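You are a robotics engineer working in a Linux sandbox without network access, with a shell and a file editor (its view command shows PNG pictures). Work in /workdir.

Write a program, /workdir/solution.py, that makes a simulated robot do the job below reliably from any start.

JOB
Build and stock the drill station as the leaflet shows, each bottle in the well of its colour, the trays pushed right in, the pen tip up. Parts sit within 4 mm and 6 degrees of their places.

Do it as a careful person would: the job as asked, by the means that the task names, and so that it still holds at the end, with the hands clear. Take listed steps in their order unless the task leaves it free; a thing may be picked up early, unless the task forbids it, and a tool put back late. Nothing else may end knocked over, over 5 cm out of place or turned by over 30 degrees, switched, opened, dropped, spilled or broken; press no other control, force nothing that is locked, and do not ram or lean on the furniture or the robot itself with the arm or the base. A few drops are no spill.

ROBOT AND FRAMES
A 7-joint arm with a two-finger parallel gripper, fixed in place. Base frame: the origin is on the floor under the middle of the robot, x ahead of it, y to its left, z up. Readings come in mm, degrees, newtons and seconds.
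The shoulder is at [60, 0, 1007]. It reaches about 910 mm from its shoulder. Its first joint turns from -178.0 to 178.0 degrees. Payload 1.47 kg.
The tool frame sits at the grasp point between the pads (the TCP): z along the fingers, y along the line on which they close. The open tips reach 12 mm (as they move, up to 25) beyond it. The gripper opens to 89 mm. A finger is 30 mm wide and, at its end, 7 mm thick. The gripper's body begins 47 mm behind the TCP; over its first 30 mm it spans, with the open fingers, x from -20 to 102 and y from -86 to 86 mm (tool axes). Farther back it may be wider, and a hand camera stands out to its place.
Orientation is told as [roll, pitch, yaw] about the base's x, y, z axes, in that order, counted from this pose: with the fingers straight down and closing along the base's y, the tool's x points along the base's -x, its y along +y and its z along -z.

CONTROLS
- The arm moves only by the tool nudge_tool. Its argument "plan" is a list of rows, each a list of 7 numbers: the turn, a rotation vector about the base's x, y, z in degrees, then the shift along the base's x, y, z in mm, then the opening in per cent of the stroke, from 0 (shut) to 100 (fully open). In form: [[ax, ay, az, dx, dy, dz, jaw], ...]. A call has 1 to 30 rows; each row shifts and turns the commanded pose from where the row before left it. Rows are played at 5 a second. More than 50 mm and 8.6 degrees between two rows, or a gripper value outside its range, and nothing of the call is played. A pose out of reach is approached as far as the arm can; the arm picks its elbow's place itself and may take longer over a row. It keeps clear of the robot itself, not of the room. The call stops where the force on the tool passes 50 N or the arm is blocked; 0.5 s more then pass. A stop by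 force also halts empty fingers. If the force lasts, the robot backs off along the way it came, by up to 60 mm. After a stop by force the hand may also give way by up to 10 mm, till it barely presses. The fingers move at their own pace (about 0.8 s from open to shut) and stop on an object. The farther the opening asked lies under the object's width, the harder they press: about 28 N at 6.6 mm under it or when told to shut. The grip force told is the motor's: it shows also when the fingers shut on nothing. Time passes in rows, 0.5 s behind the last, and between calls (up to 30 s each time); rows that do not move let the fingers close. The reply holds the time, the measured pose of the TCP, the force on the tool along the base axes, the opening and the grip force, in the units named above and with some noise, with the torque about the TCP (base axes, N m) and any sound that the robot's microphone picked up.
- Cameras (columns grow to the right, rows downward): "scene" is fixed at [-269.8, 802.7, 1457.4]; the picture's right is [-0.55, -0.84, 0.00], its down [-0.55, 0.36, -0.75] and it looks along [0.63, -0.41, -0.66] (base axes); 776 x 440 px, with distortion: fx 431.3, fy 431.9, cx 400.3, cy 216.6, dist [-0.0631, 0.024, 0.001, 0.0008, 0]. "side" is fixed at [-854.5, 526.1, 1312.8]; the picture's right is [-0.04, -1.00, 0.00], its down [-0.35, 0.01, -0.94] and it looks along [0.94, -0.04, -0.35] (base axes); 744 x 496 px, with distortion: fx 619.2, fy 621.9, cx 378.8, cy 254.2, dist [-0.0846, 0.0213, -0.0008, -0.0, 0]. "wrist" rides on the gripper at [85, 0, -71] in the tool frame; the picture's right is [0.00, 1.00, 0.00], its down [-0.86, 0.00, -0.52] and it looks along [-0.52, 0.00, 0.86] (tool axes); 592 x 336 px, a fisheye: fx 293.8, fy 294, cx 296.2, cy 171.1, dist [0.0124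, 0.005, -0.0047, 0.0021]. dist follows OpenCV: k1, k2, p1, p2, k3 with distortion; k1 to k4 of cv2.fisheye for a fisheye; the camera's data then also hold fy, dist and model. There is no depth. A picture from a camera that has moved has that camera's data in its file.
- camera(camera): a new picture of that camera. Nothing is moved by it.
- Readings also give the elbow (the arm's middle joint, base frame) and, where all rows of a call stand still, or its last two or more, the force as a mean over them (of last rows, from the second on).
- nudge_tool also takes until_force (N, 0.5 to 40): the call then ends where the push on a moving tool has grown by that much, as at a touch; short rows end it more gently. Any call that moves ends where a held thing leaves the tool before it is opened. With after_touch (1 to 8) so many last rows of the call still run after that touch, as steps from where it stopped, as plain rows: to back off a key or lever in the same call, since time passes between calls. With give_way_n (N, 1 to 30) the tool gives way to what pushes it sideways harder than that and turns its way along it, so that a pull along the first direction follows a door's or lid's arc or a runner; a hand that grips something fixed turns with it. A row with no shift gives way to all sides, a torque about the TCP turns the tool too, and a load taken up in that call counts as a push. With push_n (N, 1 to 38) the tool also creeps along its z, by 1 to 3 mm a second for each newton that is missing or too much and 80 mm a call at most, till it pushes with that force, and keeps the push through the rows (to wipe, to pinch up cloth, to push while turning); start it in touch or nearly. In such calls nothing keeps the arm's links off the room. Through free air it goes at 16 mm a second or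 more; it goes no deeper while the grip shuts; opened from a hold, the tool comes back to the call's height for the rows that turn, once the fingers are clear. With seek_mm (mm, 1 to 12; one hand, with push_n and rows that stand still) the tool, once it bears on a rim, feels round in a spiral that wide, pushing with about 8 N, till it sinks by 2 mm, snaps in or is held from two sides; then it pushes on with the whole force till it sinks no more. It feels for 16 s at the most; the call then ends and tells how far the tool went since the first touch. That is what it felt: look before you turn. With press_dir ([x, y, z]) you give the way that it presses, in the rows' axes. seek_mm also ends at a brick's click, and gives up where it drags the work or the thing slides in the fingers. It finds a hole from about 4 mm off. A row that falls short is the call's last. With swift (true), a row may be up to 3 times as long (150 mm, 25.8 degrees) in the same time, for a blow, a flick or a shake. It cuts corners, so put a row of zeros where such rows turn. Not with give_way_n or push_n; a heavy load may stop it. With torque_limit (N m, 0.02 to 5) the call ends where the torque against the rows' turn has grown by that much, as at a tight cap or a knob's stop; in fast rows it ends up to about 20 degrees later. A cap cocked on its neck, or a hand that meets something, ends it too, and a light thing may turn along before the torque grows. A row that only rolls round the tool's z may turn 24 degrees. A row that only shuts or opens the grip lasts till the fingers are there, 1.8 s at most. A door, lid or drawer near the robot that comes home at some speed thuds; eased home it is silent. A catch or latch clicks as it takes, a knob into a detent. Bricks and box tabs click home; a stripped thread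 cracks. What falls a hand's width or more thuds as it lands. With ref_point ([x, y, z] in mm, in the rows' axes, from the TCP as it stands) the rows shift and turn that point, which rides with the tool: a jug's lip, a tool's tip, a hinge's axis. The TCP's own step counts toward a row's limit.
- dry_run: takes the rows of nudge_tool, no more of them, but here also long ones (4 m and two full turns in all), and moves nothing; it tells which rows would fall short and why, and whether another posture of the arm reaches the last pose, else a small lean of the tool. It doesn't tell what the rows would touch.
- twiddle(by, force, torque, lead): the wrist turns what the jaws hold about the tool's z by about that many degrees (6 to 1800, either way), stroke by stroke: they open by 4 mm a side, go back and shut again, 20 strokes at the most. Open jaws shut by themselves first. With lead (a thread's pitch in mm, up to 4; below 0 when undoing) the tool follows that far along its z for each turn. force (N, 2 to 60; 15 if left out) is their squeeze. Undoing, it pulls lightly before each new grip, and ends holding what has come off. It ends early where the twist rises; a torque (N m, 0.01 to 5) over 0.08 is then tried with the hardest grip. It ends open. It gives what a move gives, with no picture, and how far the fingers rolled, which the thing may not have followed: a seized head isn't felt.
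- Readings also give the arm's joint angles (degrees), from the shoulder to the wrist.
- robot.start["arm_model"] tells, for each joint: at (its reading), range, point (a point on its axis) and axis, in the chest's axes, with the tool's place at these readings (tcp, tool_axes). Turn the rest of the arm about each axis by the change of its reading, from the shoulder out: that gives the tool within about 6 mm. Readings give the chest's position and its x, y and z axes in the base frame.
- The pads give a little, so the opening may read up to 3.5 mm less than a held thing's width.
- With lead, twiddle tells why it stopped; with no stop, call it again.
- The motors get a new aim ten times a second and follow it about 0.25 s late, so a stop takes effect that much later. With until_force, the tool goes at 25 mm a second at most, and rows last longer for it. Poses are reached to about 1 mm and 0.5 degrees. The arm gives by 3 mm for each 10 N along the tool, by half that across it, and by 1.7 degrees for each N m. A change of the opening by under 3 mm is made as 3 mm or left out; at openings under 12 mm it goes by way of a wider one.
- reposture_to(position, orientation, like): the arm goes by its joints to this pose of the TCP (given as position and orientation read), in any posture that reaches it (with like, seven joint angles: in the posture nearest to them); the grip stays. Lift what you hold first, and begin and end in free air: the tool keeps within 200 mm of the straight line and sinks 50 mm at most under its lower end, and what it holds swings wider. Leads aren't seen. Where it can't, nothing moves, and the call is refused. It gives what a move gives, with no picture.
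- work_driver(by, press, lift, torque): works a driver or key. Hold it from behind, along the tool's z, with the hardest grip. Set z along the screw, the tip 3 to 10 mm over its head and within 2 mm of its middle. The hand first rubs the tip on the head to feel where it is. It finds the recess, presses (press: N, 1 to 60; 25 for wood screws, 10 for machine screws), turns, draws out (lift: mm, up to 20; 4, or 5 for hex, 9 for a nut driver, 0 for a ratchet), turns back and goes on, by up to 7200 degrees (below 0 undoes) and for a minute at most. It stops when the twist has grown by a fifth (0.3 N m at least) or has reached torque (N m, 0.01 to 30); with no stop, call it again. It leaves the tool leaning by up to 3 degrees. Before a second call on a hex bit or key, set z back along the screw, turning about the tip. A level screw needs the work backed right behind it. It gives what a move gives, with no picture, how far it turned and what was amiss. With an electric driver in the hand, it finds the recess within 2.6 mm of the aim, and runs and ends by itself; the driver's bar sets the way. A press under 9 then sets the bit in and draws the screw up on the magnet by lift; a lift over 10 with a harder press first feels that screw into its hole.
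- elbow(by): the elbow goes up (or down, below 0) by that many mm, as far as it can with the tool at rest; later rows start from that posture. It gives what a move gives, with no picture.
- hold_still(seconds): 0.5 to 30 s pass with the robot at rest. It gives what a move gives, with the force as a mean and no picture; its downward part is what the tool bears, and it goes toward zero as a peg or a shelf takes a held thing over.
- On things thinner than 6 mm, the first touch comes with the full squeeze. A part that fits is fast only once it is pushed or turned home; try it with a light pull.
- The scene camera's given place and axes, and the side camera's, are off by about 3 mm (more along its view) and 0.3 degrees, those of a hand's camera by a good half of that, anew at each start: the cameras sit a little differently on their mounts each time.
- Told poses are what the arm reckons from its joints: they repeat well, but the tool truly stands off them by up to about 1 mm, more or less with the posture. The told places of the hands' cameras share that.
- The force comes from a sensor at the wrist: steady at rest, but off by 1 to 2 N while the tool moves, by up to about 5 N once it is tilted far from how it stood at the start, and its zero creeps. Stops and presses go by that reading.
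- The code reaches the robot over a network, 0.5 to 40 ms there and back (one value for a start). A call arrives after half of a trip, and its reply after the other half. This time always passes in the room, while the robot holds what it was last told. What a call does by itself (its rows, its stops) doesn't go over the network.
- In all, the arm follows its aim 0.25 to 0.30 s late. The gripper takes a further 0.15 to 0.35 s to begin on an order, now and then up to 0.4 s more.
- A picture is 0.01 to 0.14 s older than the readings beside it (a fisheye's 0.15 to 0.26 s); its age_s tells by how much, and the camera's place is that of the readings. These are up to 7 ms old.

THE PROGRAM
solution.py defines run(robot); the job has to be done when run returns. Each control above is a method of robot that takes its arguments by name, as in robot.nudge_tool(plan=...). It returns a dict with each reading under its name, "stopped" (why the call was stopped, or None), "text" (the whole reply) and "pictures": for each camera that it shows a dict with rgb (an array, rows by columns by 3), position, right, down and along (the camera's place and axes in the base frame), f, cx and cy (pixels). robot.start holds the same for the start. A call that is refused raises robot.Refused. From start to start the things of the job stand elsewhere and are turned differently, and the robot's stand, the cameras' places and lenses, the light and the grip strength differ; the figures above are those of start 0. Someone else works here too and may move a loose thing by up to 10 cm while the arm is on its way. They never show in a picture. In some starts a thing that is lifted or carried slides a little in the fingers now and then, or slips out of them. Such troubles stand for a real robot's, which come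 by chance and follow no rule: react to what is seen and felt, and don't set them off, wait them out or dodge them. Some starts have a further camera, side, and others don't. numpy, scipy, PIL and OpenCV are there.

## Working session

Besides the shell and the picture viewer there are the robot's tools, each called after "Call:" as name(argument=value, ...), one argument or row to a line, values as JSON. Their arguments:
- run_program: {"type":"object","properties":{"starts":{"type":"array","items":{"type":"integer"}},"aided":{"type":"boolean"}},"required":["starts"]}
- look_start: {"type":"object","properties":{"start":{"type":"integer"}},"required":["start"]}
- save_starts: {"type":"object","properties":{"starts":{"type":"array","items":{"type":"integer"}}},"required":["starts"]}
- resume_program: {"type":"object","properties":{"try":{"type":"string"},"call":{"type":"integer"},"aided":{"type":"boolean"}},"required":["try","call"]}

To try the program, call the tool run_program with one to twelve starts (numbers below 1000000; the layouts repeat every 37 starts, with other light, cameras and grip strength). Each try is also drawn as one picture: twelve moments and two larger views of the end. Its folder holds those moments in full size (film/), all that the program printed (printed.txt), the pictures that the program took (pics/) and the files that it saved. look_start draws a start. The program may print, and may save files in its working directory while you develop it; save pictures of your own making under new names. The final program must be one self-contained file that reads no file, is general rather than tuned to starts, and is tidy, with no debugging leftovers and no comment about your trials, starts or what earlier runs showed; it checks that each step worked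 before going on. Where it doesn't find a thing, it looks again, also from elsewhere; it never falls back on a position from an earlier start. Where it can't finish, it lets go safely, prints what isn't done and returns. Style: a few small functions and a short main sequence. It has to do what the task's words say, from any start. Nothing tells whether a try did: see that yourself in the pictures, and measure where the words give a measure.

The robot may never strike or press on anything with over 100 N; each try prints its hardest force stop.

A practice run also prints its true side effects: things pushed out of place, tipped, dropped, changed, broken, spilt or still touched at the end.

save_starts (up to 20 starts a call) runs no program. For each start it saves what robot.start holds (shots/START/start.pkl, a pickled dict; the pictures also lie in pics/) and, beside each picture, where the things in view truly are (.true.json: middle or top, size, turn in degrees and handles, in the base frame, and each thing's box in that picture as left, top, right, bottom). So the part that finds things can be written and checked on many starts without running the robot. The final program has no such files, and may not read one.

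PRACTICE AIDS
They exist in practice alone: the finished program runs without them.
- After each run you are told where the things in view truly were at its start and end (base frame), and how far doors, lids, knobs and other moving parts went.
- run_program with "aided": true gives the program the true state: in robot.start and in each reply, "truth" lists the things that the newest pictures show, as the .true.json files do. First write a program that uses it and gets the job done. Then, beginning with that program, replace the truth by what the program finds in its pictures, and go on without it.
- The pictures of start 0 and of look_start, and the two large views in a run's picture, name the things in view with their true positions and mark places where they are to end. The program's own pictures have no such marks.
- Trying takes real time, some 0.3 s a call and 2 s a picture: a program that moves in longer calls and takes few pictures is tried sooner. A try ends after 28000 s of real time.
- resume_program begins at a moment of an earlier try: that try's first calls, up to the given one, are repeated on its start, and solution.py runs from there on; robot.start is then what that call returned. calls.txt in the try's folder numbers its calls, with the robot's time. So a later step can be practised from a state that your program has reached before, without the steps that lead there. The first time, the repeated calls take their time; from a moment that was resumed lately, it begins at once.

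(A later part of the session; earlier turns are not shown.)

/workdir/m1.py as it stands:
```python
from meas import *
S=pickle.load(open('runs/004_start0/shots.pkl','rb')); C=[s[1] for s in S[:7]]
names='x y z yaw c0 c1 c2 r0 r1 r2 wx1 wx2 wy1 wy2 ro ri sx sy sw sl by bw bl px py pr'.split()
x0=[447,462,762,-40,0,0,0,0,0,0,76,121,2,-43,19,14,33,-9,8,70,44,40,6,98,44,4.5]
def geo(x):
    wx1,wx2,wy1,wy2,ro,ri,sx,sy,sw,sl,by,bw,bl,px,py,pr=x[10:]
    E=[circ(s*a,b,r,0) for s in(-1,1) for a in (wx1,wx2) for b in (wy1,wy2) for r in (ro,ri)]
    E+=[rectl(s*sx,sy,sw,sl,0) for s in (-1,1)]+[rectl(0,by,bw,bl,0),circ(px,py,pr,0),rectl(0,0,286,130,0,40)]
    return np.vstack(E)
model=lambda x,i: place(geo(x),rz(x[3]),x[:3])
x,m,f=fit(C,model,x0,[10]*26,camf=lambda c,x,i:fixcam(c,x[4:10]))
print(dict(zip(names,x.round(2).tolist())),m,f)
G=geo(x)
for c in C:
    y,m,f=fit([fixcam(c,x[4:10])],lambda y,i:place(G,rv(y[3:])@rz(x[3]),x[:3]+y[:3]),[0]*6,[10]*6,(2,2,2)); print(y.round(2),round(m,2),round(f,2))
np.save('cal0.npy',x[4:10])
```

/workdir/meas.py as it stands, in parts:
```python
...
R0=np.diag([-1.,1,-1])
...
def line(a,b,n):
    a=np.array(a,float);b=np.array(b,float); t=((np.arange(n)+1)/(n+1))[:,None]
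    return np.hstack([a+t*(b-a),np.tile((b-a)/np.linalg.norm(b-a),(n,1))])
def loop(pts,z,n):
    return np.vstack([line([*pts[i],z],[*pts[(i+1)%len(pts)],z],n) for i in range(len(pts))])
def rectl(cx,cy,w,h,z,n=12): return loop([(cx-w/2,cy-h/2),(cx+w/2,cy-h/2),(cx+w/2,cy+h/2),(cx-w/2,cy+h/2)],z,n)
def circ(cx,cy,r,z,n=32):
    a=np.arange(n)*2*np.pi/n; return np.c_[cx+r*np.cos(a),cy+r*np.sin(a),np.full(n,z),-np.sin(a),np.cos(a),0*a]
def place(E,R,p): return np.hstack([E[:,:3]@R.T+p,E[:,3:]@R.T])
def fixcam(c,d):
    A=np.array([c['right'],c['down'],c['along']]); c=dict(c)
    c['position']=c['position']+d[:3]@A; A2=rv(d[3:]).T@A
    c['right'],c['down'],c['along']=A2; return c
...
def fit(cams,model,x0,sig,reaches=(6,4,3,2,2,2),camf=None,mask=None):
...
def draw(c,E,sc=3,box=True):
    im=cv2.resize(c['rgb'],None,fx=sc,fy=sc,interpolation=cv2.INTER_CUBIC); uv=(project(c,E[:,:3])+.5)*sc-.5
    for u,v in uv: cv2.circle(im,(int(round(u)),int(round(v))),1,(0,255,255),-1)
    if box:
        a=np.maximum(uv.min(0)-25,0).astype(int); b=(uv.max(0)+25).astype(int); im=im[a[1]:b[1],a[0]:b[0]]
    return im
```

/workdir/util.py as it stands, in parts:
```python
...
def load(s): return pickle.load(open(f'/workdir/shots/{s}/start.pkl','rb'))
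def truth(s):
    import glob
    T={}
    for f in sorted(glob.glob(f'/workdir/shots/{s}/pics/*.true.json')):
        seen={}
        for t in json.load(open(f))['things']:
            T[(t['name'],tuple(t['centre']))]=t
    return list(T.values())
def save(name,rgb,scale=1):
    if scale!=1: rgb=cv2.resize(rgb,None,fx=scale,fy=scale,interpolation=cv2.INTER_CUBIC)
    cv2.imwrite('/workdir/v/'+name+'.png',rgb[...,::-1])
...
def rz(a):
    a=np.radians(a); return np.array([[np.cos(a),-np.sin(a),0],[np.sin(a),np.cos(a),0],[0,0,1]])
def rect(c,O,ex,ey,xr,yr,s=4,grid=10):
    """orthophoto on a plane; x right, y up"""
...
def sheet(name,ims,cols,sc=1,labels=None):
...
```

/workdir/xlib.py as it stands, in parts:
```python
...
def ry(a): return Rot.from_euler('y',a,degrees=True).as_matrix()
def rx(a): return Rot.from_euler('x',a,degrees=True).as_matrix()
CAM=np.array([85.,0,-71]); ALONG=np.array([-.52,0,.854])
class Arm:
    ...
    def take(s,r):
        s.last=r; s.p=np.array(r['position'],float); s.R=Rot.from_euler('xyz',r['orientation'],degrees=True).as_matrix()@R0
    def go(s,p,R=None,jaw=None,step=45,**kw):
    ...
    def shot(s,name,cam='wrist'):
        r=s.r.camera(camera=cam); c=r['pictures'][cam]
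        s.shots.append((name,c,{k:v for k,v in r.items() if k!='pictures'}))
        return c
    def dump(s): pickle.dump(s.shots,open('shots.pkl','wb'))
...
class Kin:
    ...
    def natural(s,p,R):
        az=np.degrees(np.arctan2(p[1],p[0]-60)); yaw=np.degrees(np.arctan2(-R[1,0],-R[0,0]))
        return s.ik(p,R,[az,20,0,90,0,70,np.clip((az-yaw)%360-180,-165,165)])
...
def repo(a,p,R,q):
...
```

```bash
cd /workdir; sed -i 's/\[10\]\*26/[10]*4+[1.7*3]*3+[.17]*3+[10]*16/' m1.py; python3 m1.py | head -1
cat > m2.py <<'E'
from meas import *
S=pickle.load(open('runs/004_start0/shots.pkl','rb')); cal=np.load('cal0.npy'); C=[fixcam(s[1],cal) for s in S]
def show(names,x,m,f): print({k:round(float(v),2) for k,v in zip(names.split(),x)},round(m,2),round(f,2))
# roof
def roof(x):
    _,_,z,_,w,l,oy,sx,sy,sw,sl,ro,ri,rh=x
    return np.vstack([rectl(0,oy,w,l,0,20),rectl(-sx,sy,sw,sl,0),rectl(sx,sy,sw,sl,0),circ(0,0,ro,rh),circ(0,0,ri,rh)])
mod=lambda x,i: place(roof(x),rz(x[3]),x[:3])
x,m,f=fit(C[21:24],mod,[503,152,754,-132,94,100,0,33,0,10,53,21,16,12],[10]*14,(8,6,4,3,2,2)); show('x y z yaw w l oy sx sy sw sl ro ri rh',x,m,f)
ims=[draw(C[21],mod(x,0),2)]
# tray
def tray(x):
    _,_,z,_,w,y0,y1,ch,t,hw,hy,hz=x
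    o=[(-w,y0),(w,y0),(w,y1-ch),(w-ch,y1),(-w+ch,y1),(-w,y1-ch)]
    return np.vstack([loop(o,0,14),line([-w+t,y0+t,0],[-w+t,y1-ch,0],14),line([w-t,y0+t,0],[w-t,y1-ch,0],14),line([-w+t,y0+t,0],[w-t,y0+t,0],14),loop([(-hw,y0),(-hw,hy),(hw,hy),(hw,y0)],hz,8)[:24]])
mod=lambda x,i: place(tray(x),rz(x[3]),x[:3])
x,m,f=fit([C[17],C[18]],mod,[180,524,758,-51,28,-38,60,5,2.5,6.5,-60,-1],[1,1,10,10]+[10]*8,(6,4,3,2,2)); show('x y z yaw w y0 y1 ch t hw hy hz',x,m,f)
ims+=[draw(C[17],mod(x,0),3),draw(C[18],mod(x,0),3)]
sheet('a',ims,3)
# orthophotos of the sides
B=rz(-45); O=np.array([642,334,0.]); O2=np.array([684,291,0.])
ims=[rect(C[26],O-7*B[:,0],B[:,1],[0,0,1],(-60,60),(745,875),4),rect(C[25],O2+7*B[:,0],B[:,1],[0,0,1],(-60,60),(745,875),4),rect(C[28],O2+7*B[:,0],B[:,1],[0,0,1],(-60,60),(745,875),4)]
S3=pickle.load(open('runs/003_start0/shots.pkl','rb'))
ims+=[rect(C[27],O-48*B[:,1],B[:,0],[0,0,1],(-40,80),(745,875),4),rect(C[30],O2+[48,-47,0]+3*B[:,1],B[:,0],[0,0,1],(-45,75),(745,875),4),rect(C[24],O+[0,0,864],B[:,0],B[:,1],(-40,80),(-65,65),4)]
sheet('b',ims,3)
E
python3 m2.py
```

```text
{'x': 447.77, 'y': 462.3, 'z': 763.83, 'yaw': -39.41, 'c0': 1.08, 'c1': 1.99, 'c2': -0.6, 'r0': -0.08, 'r1': 0.0, 'r2': 0.02, 'wx1': 76.1, 'wx2': 121.13, 'wy1': 2.02, 'wy2': -43.05, 'ro': 19.1, 'ri': 14.26, 'sx': 33.04, 'sy': -8.0, 'sw': 8.29, 'sl': 70.49, 'by': 45.01, 'bw': 40.55, 'bl': 6.35, 'px': 98.03, 'py': 44.01, 'pr': 4.61} 0.23878470150786207 0.8574797843665768
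{'x': 503.14, 'y': 152.05, 'z': 756.09, 'yaw': -132.11, 'w': 93.75, 'l': 99.81, 'oy': -0.04, 'sx': 32.94, 'sy': -0.06, 'sw': 9.42, 'sl': 51.58, 'ro': 21.94, 'ri': 17.37, 'rh': 12.15} 0.25 0.91
{'x': 180.12, 'y': 523.94, 'z': 757.69, 'yaw': -51.02, 'w': 26.85, 'y0': -34.16, 'y1': 60.22, 'ch': 7.34, 't': 1.31, 'hw': 6.57, 'hy': -58.54, 'hz': 2.04} 0.2 0.56
```

View /workdir/v/a.png

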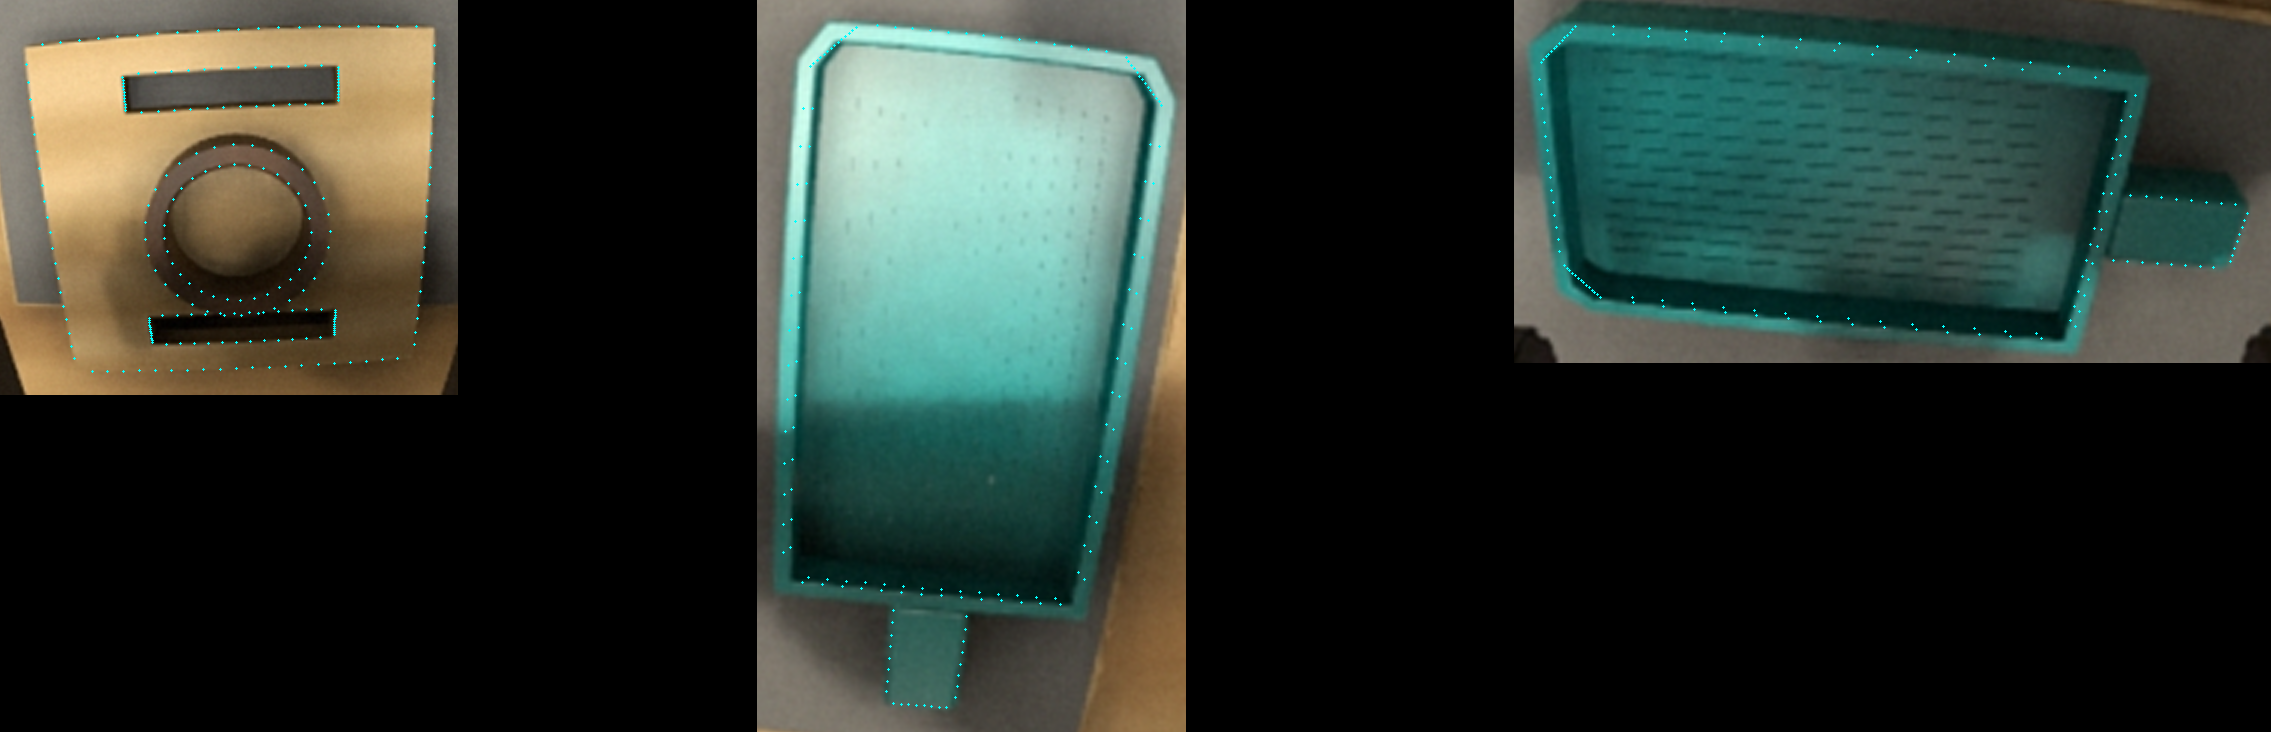

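View /workdir/v/b.png

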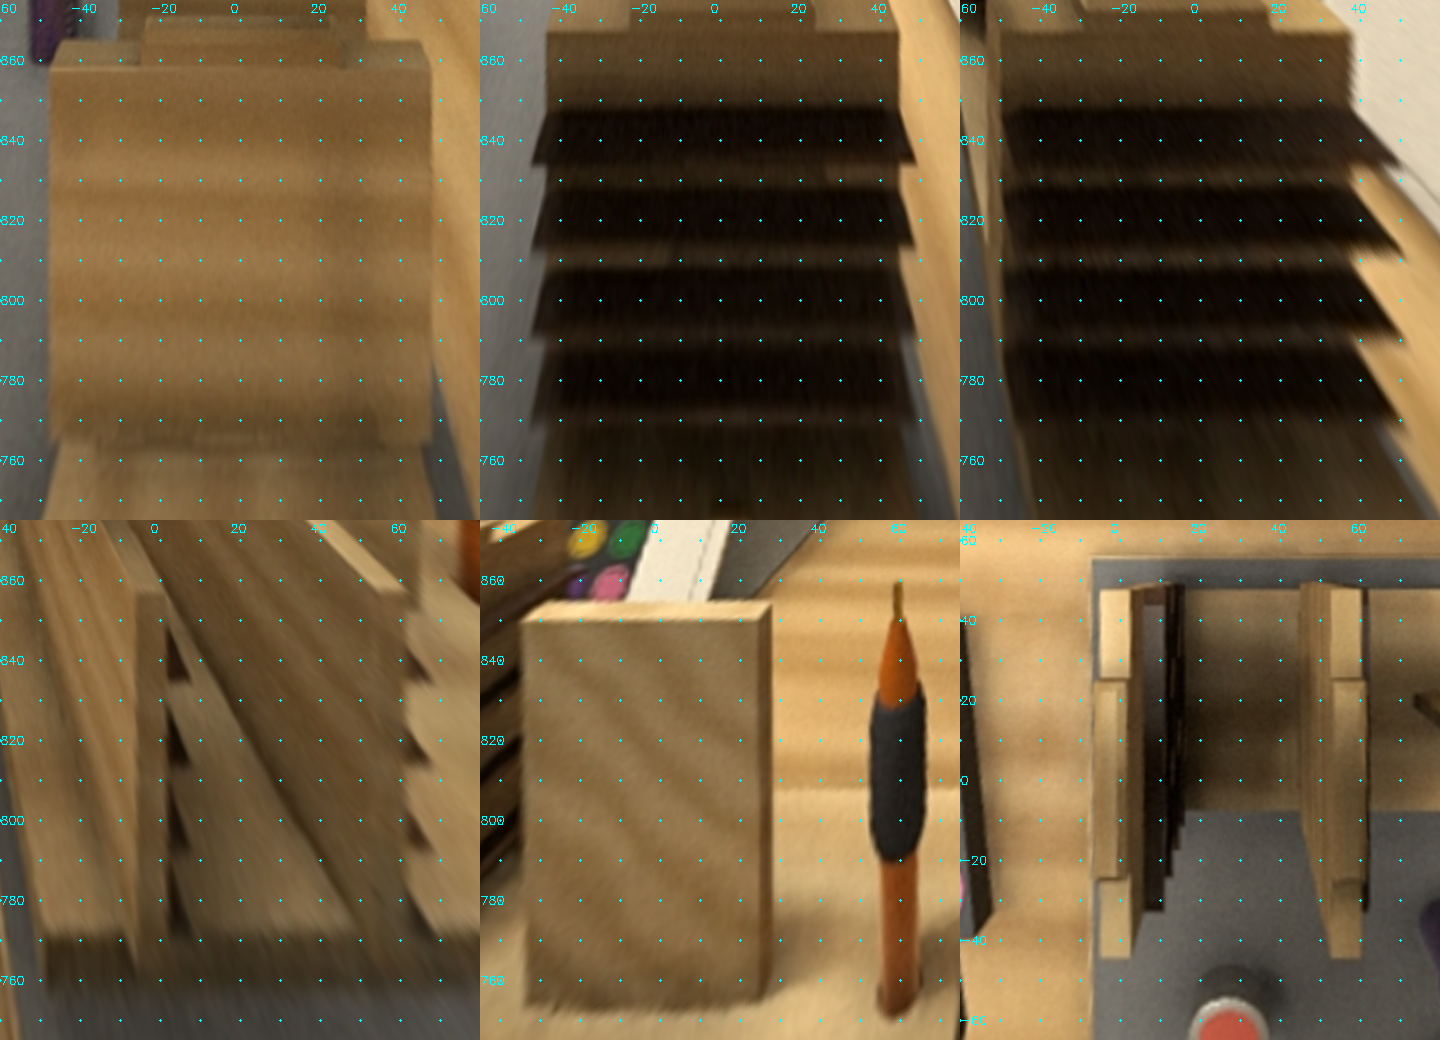

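```bash
cd /workdir
python3 -c "
from meas import *
S=pickle.load(open('runs/004_start0/shots.pkl','rb'))
ims=[]
for i,yaw,ax in ((15,268,0),(16,178,1)):
    R=rz(yaw)@R0; ims.append(rect(S[i][1],[-50,520,1000],R[:,ax],-R[:,2],(-110,110),(-35,160),3.5))
sheet('a',ims,2)
"
cat xlib.py > solution.py; cat >> solution.py <<'E'
def run(robot):
    a=Arm(robot); K=Kin(robot.start); B=rz(-40); O=np.array([447,462,0.])
    L=lambda x,y,z: O+B@np.array([x,y,z])
    def goto(p,R):
        q=K.natural(p,R)
        if q is None: print('no ik',p); return False
        return repo(a,p,R,q)
    def view(name,pt,d,yaw,pitch=0,roll=0):
        R=rz(yaw+50)@ry(-pitch)@rx(roll)@R0
        p=pt-d*(R@ALONG)-R@CAM
        up=np.array([p[0],p[1],max(p[2],980)])
        a.go([a.p[0],a.p[1],max(a.p[2],980)])
        if not goto(up,R): return
        a.go(p,R); time.sleep(.6); a.shot(name)
    view('side',L(228,27,815),170,-95,54)
    view('side',L(262,-25,820),150,-35,46)
    view('side',L(262,-25,820),150,-25,40)
    view('pen',L(385,10,820),150,-35,42)
    view('tray',L(-244,-150,760),150,-5,35)
    view('tray',L(-244,-124,760),150,85,30)
    view('bot',L(-410,-100,775),150,45,35)
    view('wax',L(240,-104,760),150,-75,30)
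    for yaw,pitch,roll in ((180,-25,0),(120,-20,20),(-120,-20,-20),(180,10,0)):
        view('base',L(0,0,762),220,yaw,pitch,roll)
    # lift a side and show it to the scene camera
    R=rz(45)@R0; c=np.array([642,334,0.])-3*rz(-45)[:,0]
    R=rz(225)@R0
    a.go([a.p[0],a.p[1],980],jaw=40); goto(c+[0,0,960],R); a.go(c+[0,0,900],R); time.sleep(.5); a.shot('pre')
    a.go(c+[0,0,871],R); time.sleep(.5); a.shot('pre'); a.go(a.p,R,0); a.take(robot.hold_still(seconds=1)); print(a.last['text']); a.shot('grip')
    a.go(c+[0,0,900],R,step=10); time.sleep(.5); a.shot('lift'); a.go(c+[0,0,1020],R); time.sleep(.5); a.shot('lift')
    for yaw in (237,147,57+180+90):
        if goto(np.array([-30,600,1250.]),rz(yaw)@R0): time.sleep(.5); a.shot('show','scene'); a.shot('show','side')
    a.shot('held'); print(a.last['text'])
    a.dump()
E
```

```text
(no output)
```

View /workdir/v/a.png

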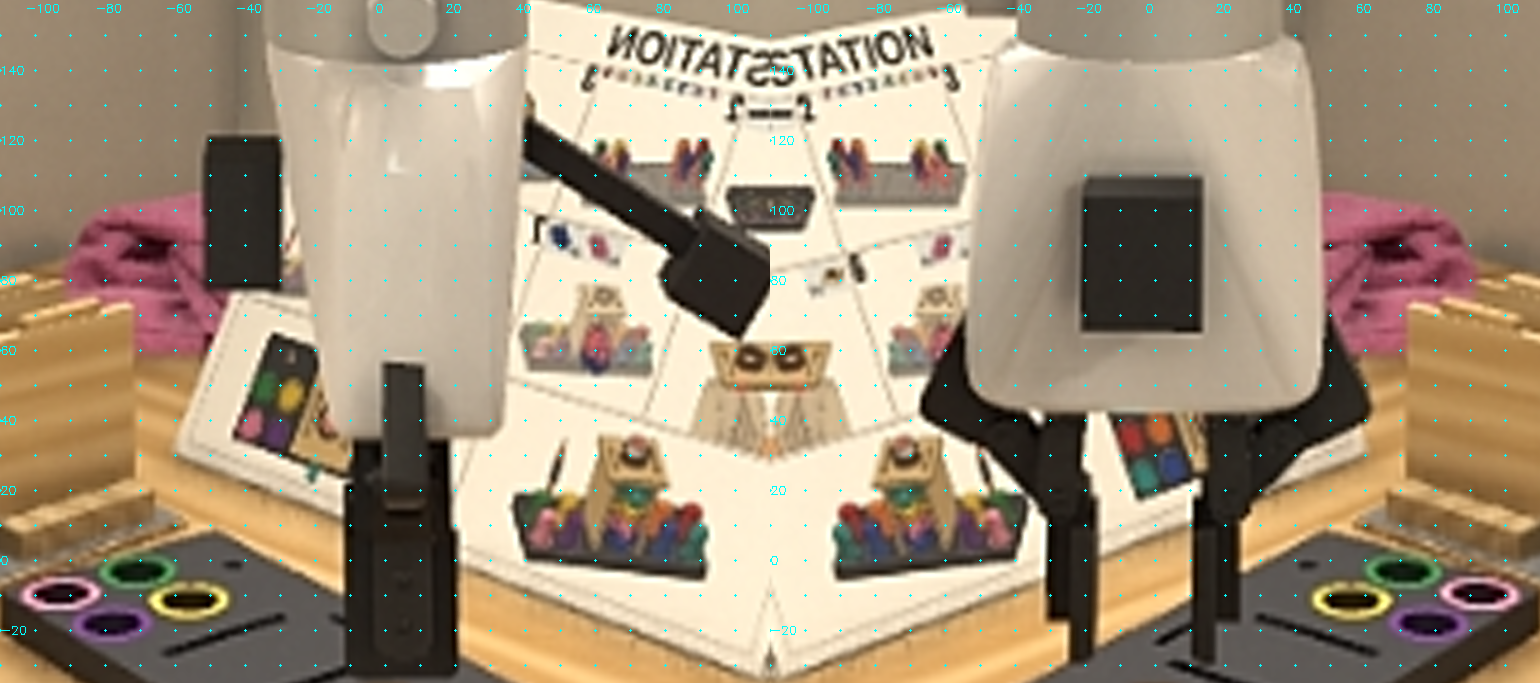

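Call:
run_program(
  starts=[0],
)

```text
start 0: the program ran to its end; ended at 78 s after 56 calls; force stops 0; side effects: station side0 is still touched; picture: runs/005_start0/film.png
truly, at the start (base frame, mm): station base middle [447.0, 462.0, 751.0], turned -40.0 degrees; railed tower side middle [642.0, 334.0, 806.0], turned -45.0 degrees; railed tower side middle [684.0, 291.0, 806.0], turned -45.0 degrees; tower back middle [732.0, 244.0, 801.0], turned -45.0 degrees; tower roof middle [503.0, 152.0, 756.0], turned -132.0 degrees; blue tower tray middle [301.0, 622.0, 752.0], turned -51.0 degrees; pink tower tray middle [125.0, 593.0, 752.0], turned -51.0 degrees; yellow tower tray middle [308.0, 731.0, 752.0], turned -50.0 degrees; teal tower tray middle [180.0, 524.0, 752.0], turned -51.0 degrees; red drill bottle middle [92.0, 666.0, 771.0], turned 132.0 degrees; orange drill bottle middle [652.0, 91.0, 771.0], turned -45.0 degrees; yellow drill bottle middle [213.0, 766.0, 771.0], turned -51.0 degrees; green drill bottle middle [608.0, 134.0, 771.0], turned -45.0 degrees; teal drill bottle middle [49.0, 635.0, 771.0], turned -51.0 degrees; blue drill bottle middle [783.0, 134.0, 754.0], turned 52.0 degrees; purple drill bottle middle [654.0, 180.0, 771.0], turned -45.0 degrees
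truly, at the end (base frame, mm): station base middle [447.0, 462.0, 751.0], turned -40.0 degrees; railed tower side middle [641.0, 334.0, 955.0], turned -44.0 degrees; railed tower side middle [684.0, 291.0, 806.0], turned -45.0 degrees; tower back middle [732.0, 244.0, 801.0], turned -45.0 degrees; tower roof middle [503.0, 152.0, 756.0], turned -132.0 degrees; blue tower tray middle [301.0, 622.0, 752.0], turned -51.0 degrees; pink tower tray middle [125.0, 593.0, 752.0], turned -51.0 degrees; yellow tower tray middle [308.0, 731.0, 752.0], turned -50.0 degrees; teal tower tray middle [180.0, 524.0, 752.0], turned -51.0 degrees; red drill bottle middle [92.0, 666.0, 771.0], turned 132.0 degrees; orange drill bottle middle [652.0, 91.0, 771.0], turned -45.0 degrees; yellow drill bottle middle [213.0, 766.0, 771.0], turned -51.0 degrees; green drill bottle middle [608.0, 134.0, 771.0], turned -45.0 degrees; teal drill bottle middle [49.0, 635.0, 771.0], turned -51.0 degrees; blue drill bottle middle [783.0, 134.0, 754.0], turned 52.0 degrees; purple drill bottle middle [654.0, 180.0, 771.0], turned -45.0 degrees
1.4, -20.4, 100.4, 72.7] None []
repo [488.  466.3 980. ] err [ 0.  -0.6 -0.5] [ 0.  -0.1  0.2] dt 3.7 want [ 36.  51.   4.  42.  22. 100. -73.] J [33.9, 50.7, 9.4, 42.5, 17.8, 99.5, -71.9] None
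go [488.  466.3 875.3] err [-0.2  0.6  0. ] [-0.1  0.2 -0.3] t 63.0 F [-0.1, -0.1, -0.3] w 88.9 0.0 J [35.6, 50.2, 5.2, 59.6, 20.8, 84.4, -78.5] None []
go [487.8 466.9 980. ] err [ 0.  -0.3  0.8] [-0.1 -0.1 -0. ] t 64.9 F [-0.2, -0.1, -0.6] w 88.9 0.0 J [35.0, 51.0, 6.9, 41.5, 19.8, 100.2, -71.9] None []
no ik [478.65687    499.72718855 980.        ]
go [487.8 466.6 980. ] err [-0.3  0.   0. ] [0.1 0.  0.1] t 66.3 F [0.0, -0.1, 0.0] w 35.7 0.0 J [35.0, 50.9, 6.9, 41.9, 19.8, 100.0, -72.0] None []
repo [639.9 336.1 960. ] err [-0.2 -0.3 -0.6] [-0.1  0.  -0.2] dt 1.9 want [ 30.  45.  -0.  53.   0.  82. -15.] J [30.9, 45.0, -1.4, 53.1, 0.9, 82.0, -15.1] None
go [639.9 336.1 900. ] err [0.2 0.6 0.5] [-0.1 -0.   0. ] t 69.2 F [-0.3, 0.0, 0.2] w 35.7 0.1 J [30.8, 45.2, -1.2, 62.3, 0.7, 72.6, -15.2] None []
go [639.9 336.1 871. ] err [ 0.   0.2 -0.5] [0.3 0.1 0. ] t 70.7 F [-0.1, 0.0, -0.3] w 35.7 0.1 J [30.5, 46.1, -0.9, 65.7, 1.0, 68.2, -15.4] None []
go [639.9 336.3 870.5] err [0.1 0.  0.4] [ 0.  -0.3 -0. ] t 72.6 F [0.1, 0.0, 0.0] w 8.0 27.8 J [30.8, 45.8, -1.1, 66.2, 0.7, 67.8, -15.2] None []
time_s: 74.1
position: [640.0, 336.4, 870.9]
orientation: [0.2, 0.2, -135.0]
force: [0.0, 0.1, -0.1]
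mean force: [0.05, 0.02, -0.08]
wrist_torque: [0.0, 0.0, -0.01]
gripper_width: 8.0
grasp_force: 28.1
joint angles: [30.8, 45.8, -1.1, 66.2, 0.7, 67.7, -15.2]
elbow: [272.0, 125.0, 1174.1]
chest position: [-0.1, -0.1, 1007.0]
chest axes: [[1.0, 0.0, 0.0], [0.0, 1.0, 0.0], [0.0, 0.0, 1.0]]
go [639.9 336.1 900. ] err [ 0.2 -0.7  0.5] [ 0.   0.3 -0.1] t 75.4 F [-0.2, -0.1, -0.9] w 8.0 27.7 J [30.5, 45.3, -0.9, 62.0, 0.7, 72.9, -15.3] None []
go [ 639.9  336.1 1020. ] err [-0.7 -0.5 -0.4] [0.1 0.1 0.5] t 77.1 F [-0.1, 0.1, -0.9] w 8.0 28.0 J [30.2, 52.8, -0.3, 29.2, 0.3, 98.0, -15.4] None []
no ik [ -30.  600. 1250.]
no ik [ -30.  600. 1250.]
no ik [ -30.  600. 1250.]
time_s: 77.1
position: [639.2, 335.6, 1019.6]
orientation: [-0.1, 0.0, -134.5]
force: [-0.1, 0.1, -0.9]
wrist_torque: [-0.03, 0.01, -0.02]
gripper_width: 8.0
grasp_force: 28.0
joint angles: [30.2, 52.8, -0.3, 29.2, 0.3, 98.0, -15.4]
elbow: [289.1, 133.0, 1141.9]
joints allow a turn about the tool's z of: [190.0, -160.0]
chest position: [-0.1, -0.1, 1007.0]
chest axes: [[1.0, 0.0, 0.0], [0.0, 1.0, 0.0], [0.0, 0.0, 1.0]]
```

```bash
cd /workdir; python3 -c "
from meas import *
S=pickle.load(open('runs/005_start0/shots.pkl','rb'))
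print([(i,n) for i,(n,c,r) in enumerate(S)])
im=[c['rgb'] for n,c,r in S]
ids=[i for i,s in enumerate(S) if s[0] in ('side','pen','tray','bot','wax','grip','lift')]; sheet('a',[im[i][::-1,::-1][:,130:460] for i in ids],4,1.4,ids)
"
```

```text
[(0, 'side'), (1, 'side'), (2, 'pen'), (3, 'tray'), (4, 'tray'), (5, 'bot'), (6, 'wax'), (7, 'base'), (8, 'base'), (9, 'base'), (10, 'pre'), (11, 'pre'), (12, 'grip'), (13, 'lift'), (14, 'lift'), (15, 'held')]
```

View /workdir/v/a.png

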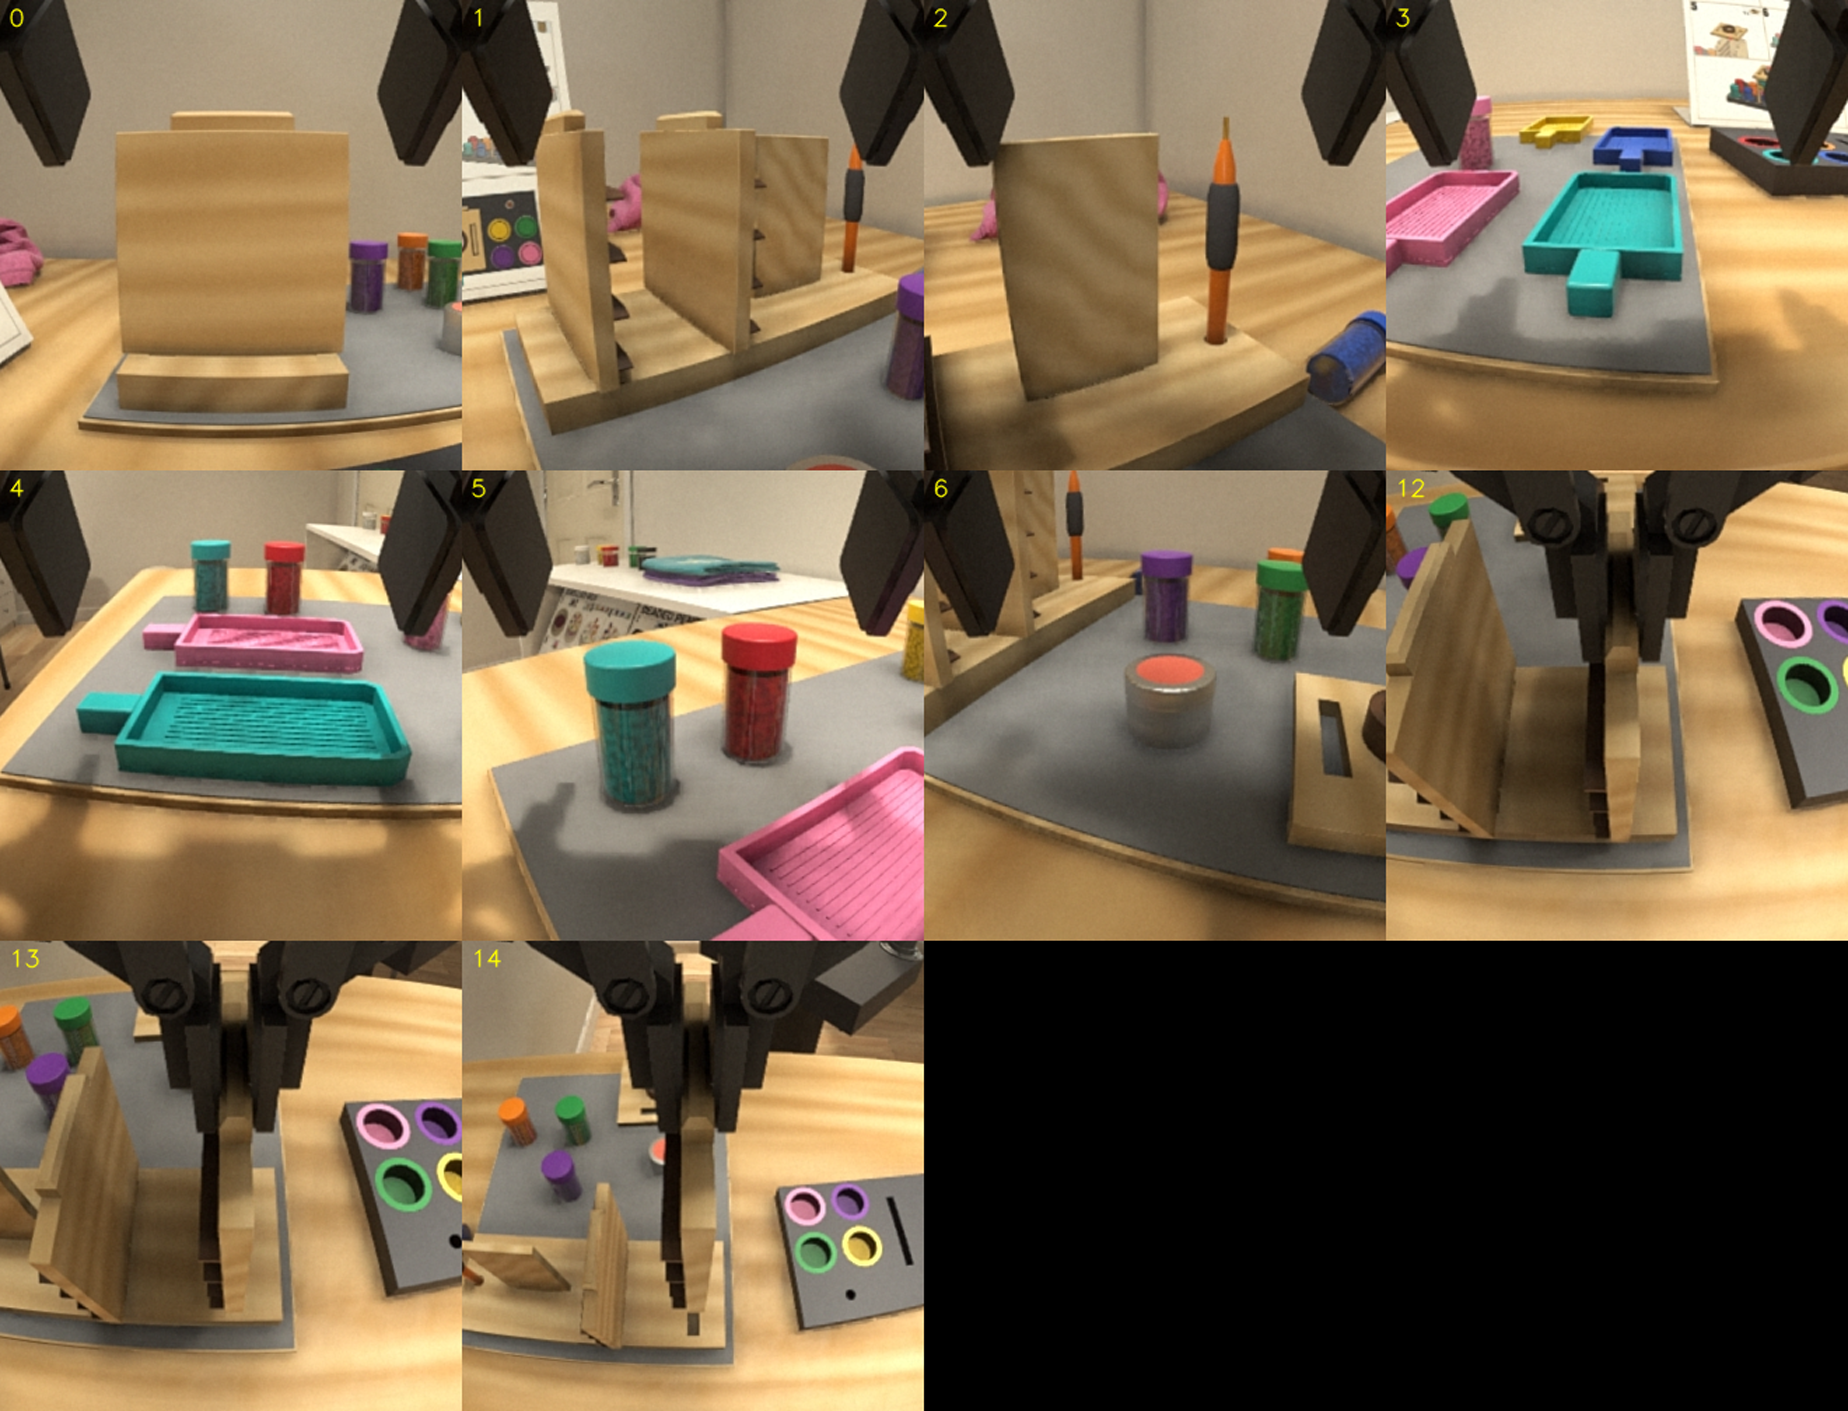

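```bash
cd /workdir; sed -i "s|C=\[s\[1\] for s in S\[:7\]\]|C=[s[1] for s in S[:7]]+[s[1] for s in pickle.load(open('runs/005_start0/shots.pkl','rb'))[7:10]]|" m1.py; python3 m1.py | cut -c1-150
cat > m3.py <<'E'
from meas import *
S=pickle.load(open('runs/005_start0/shots.pkl','rb')); cal=np.load('cal0.npy'); C=[fixcam(s[1],cal) for s in S]
B=rz(-45); O=np.array([642,334,0.]); Z=[0,0,1]; T=rz(-51); TO=np.array([180,524,0.])
def facing(c,p): 
    d=np.array(p)-c['position'][:2]; d/=np.linalg.norm(d); return [d[1],-d[0],0]
pen=np.array([771,205,0.]); 
S4=pickle.load(open('runs/004_start0/shots.pkl','rb')); C4=[fixcam(s[1],cal) for s in S4]
ims=[rect(C[0],O-7*B[:,0],B[:,1],Z,(-55,55),(742,870),5),rect(C[1],O-48*B[:,1],B[:,0],Z,(-20,90),(742,870),5),rect(C[2],O+127*B[:,0]-3*B[:,1],B[:,0],Z,(-35,75),(742,870),5)]
sheet('a',ims,3)
ims=[rect(C[4],TO+28*T[:,0],T[:,1],Z,(-70,70),(735,775),5),rect(C[4],TO+7*T[:,0],T[:,1],Z,(-70,70),(735,775),5),rect(C[3],TO-60*T[:,1],T[:,0],Z,(-40,40),(735,775),5),rect(C[3],TO-36*T[:,1],T[:,0],Z,(-40,40),(735,775),5),
 rect(C[5],[49,635,0],facing(C[5],[49,635]),Z,(-25,25),(735,805),5),rect(C4[17],TO+[0,0,758],T[:,1],T[:,0],(-70,70),(-35,35),5)]
save('b',np.vstack([np.hstack(ims[:2]),np.hstack([ims[2],ims[3],ims[2]*0,ims[2][:,:200]*0]),np.hstack([ims[4],ims[5],np.zeros((350,450,3),np.uint8)])]))
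def show(names,x,m,f): print({k:round(float(v),2) for k,v in zip(names.split(),x)},round(m,2),round(f,2))
x,m,f=fit([C[6],C4[25],C4[28]],lambda x,i:np.vstack([circ(x[0],x[1],x[3],x[2]),circ(x[0],x[1],x[4],x[2])]),[564,228,768,15,11],[10]*5,(8,6,4,3,2,2)); show('x y z ro ri',x,m,f)
x,m,f=fit([C[5],C4[20]],lambda x,i:circ(x[0],x[1],x[3],x[2]),[49,635,797,14.5],[10]*4,(4,3,2,2)); show('x y z r',x,m,f)
E
python3 m3.py
```

```text
{'x': 447.82, 'y': 462.29, 'z': 761.24, 'yaw': -39.6, 'c0': 1.61, 'c1': 0.72, 'c2': 1.62, 'r0': -0.06, 'r1': -0.15, 'r2': 0.16, 'wx1': 76.09, 'wx2': 1
[-0.27  0.18 -0.04 -0.   -0.17 -0.01] 0.13 0.93
[ 0.02  0.11 -0.05 -0.02 -0.15 -0.04] 0.15 0.86
[ 0.03  0.07 -0.39 -0.13 -0.19  0.01] 0.13 0.77
[-0.3  -0.   -0.25 -0.12 -0.14  0.03] 0.13 0.91
[-0.02  0.13  0.14 -0.17 -0.04 -0.01] 0.12 0.89
[-0.24  0.2   0.29 -0.21 -0.01 -0.03] 0.13 0.79
[-0.14 -0.09  0.36 -0.15 -0.05  0.01] 0.15 0.9
[ 0.06  0.11  0.27 -0.07 -0.15  0.05] 0.13 0.93
[-0.06 -0.03 -0.2   0.05 -0.19 -0.  ] 0.13 0.91
[ 0.01  0.02 -0.04 -0.14 -0.12  0.04] 0.12 0.9
{'x': 565.87, 'y': 222.86, 'z': 768.55, 'ro': 15.77, 'ri': 15.77} 0.19 0.85
{'x': 49.7, 'y': 634.4, 'z': 795.88, 'r': 14.13} 0.27 0.86
```

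View /workdir/v/a.png

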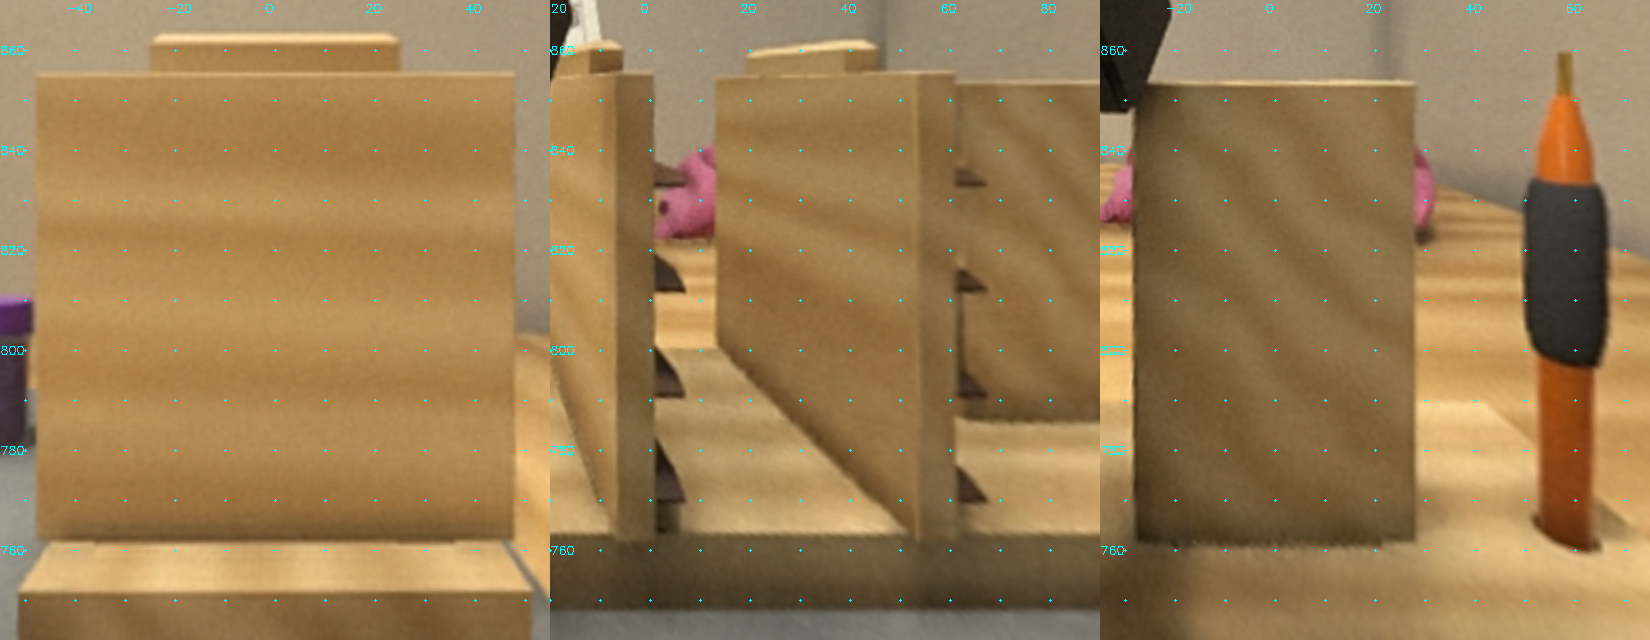

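View /workdir/v/b.png

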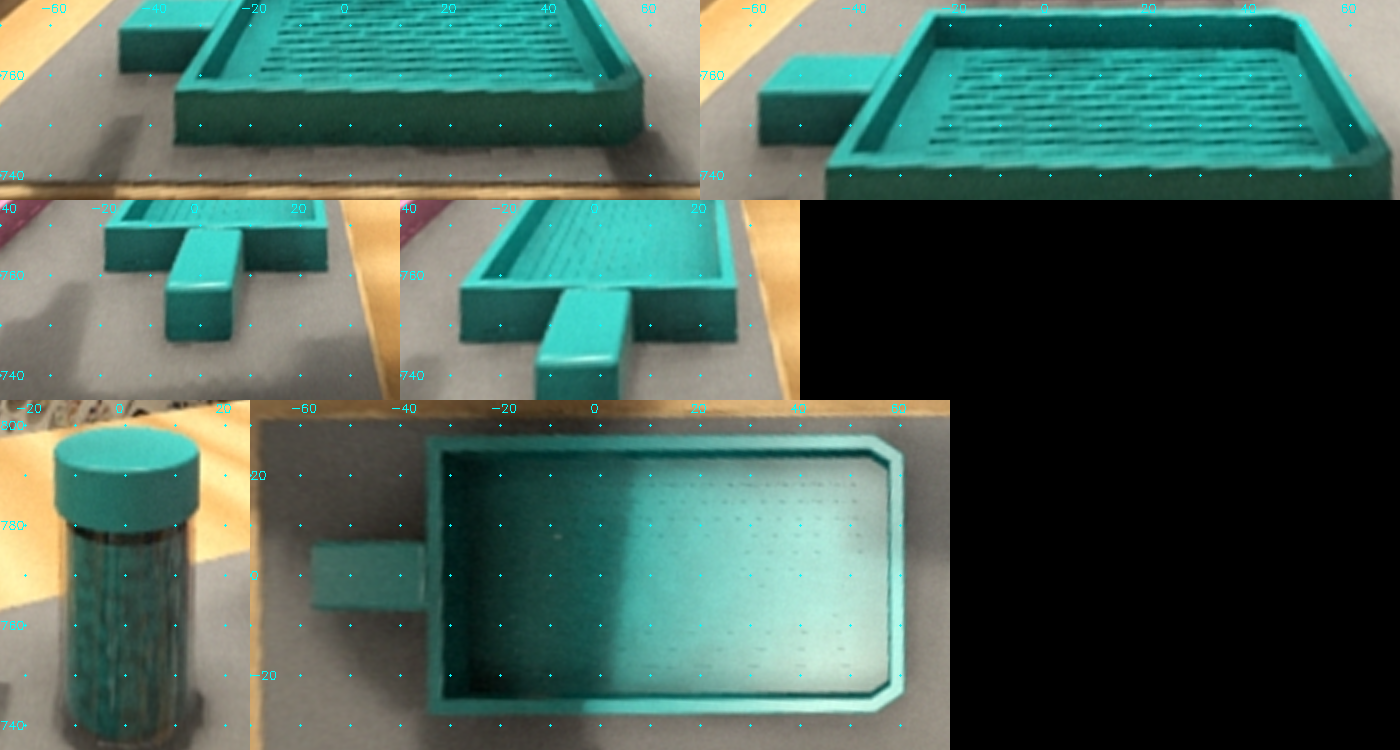

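```bash
cd /workdir
python3 -c "
from util import *
ims=[]
for s in range(37):
    d=load(s); b=[t for t in truth(s) if t['name']=='station base'][0]; B=rz(b['yaw'])
    im=rect(d['pictures']['side'],b['centre'][:2]+[742],B[:,0],B[:,1],(-600,650),(-330,330),.3,0)
    for y in (-200,0,100,200): im[int((330-y)*.3),::4]=(0,255,255)
    ims.append(im)
sheet('a',ims[:35],5,1,list(range(35)))
"
cat xlib.py > solution.py; cat >> solution.py <<'E'
def run(robot):
    a=Arm(robot); K=Kin(robot.start)
    b=[t for t in robot.start['truth'] if t['name']=='station base'][0]
    B=rz(b['yaw']); O=np.array(b['centre'][:2]+[0])
    L=lambda x,y,z: O+B@np.array([x,y,z])
    def view(name,pt,d,yaw,lean):
        az=np.degrees(np.arctan2(pt[1],pt[0]-60))
        for ln in range(lean,50,5):
            R=rz(az)@ry(-ln)@rz(180+yaw)@R0
            p=pt-d*(R@(ALONG+np.array([.12,0,.07])))-R@CAM
            q=K.natural(p,R)
            if q is not None: break
        else: print('no ik',name); return
        if repo(a,p,R,q): time.sleep(.6); a.shot(name)
    view('base',L(0,0,762),330,0,20)
    view('base',L(0,0,762),280,90,0)
    view('base',L(0,0,762),280,-90,0)
    view('left',L(-310,-50,750),380,0,20)
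    view('left',L(-400,-50,750),300,50,10)
    view('base',L(0,0,762),300,0,0)
    view('right',L(350,-60,750),380,0,20)
    view('right',L(400,-100,750),320,-60,10)
    view('rack',L(240,50,820),250,0,15)
    view('rack',L(360,50,820),230,0,15)
    a.dump()
E
```

```text
(no output)
```

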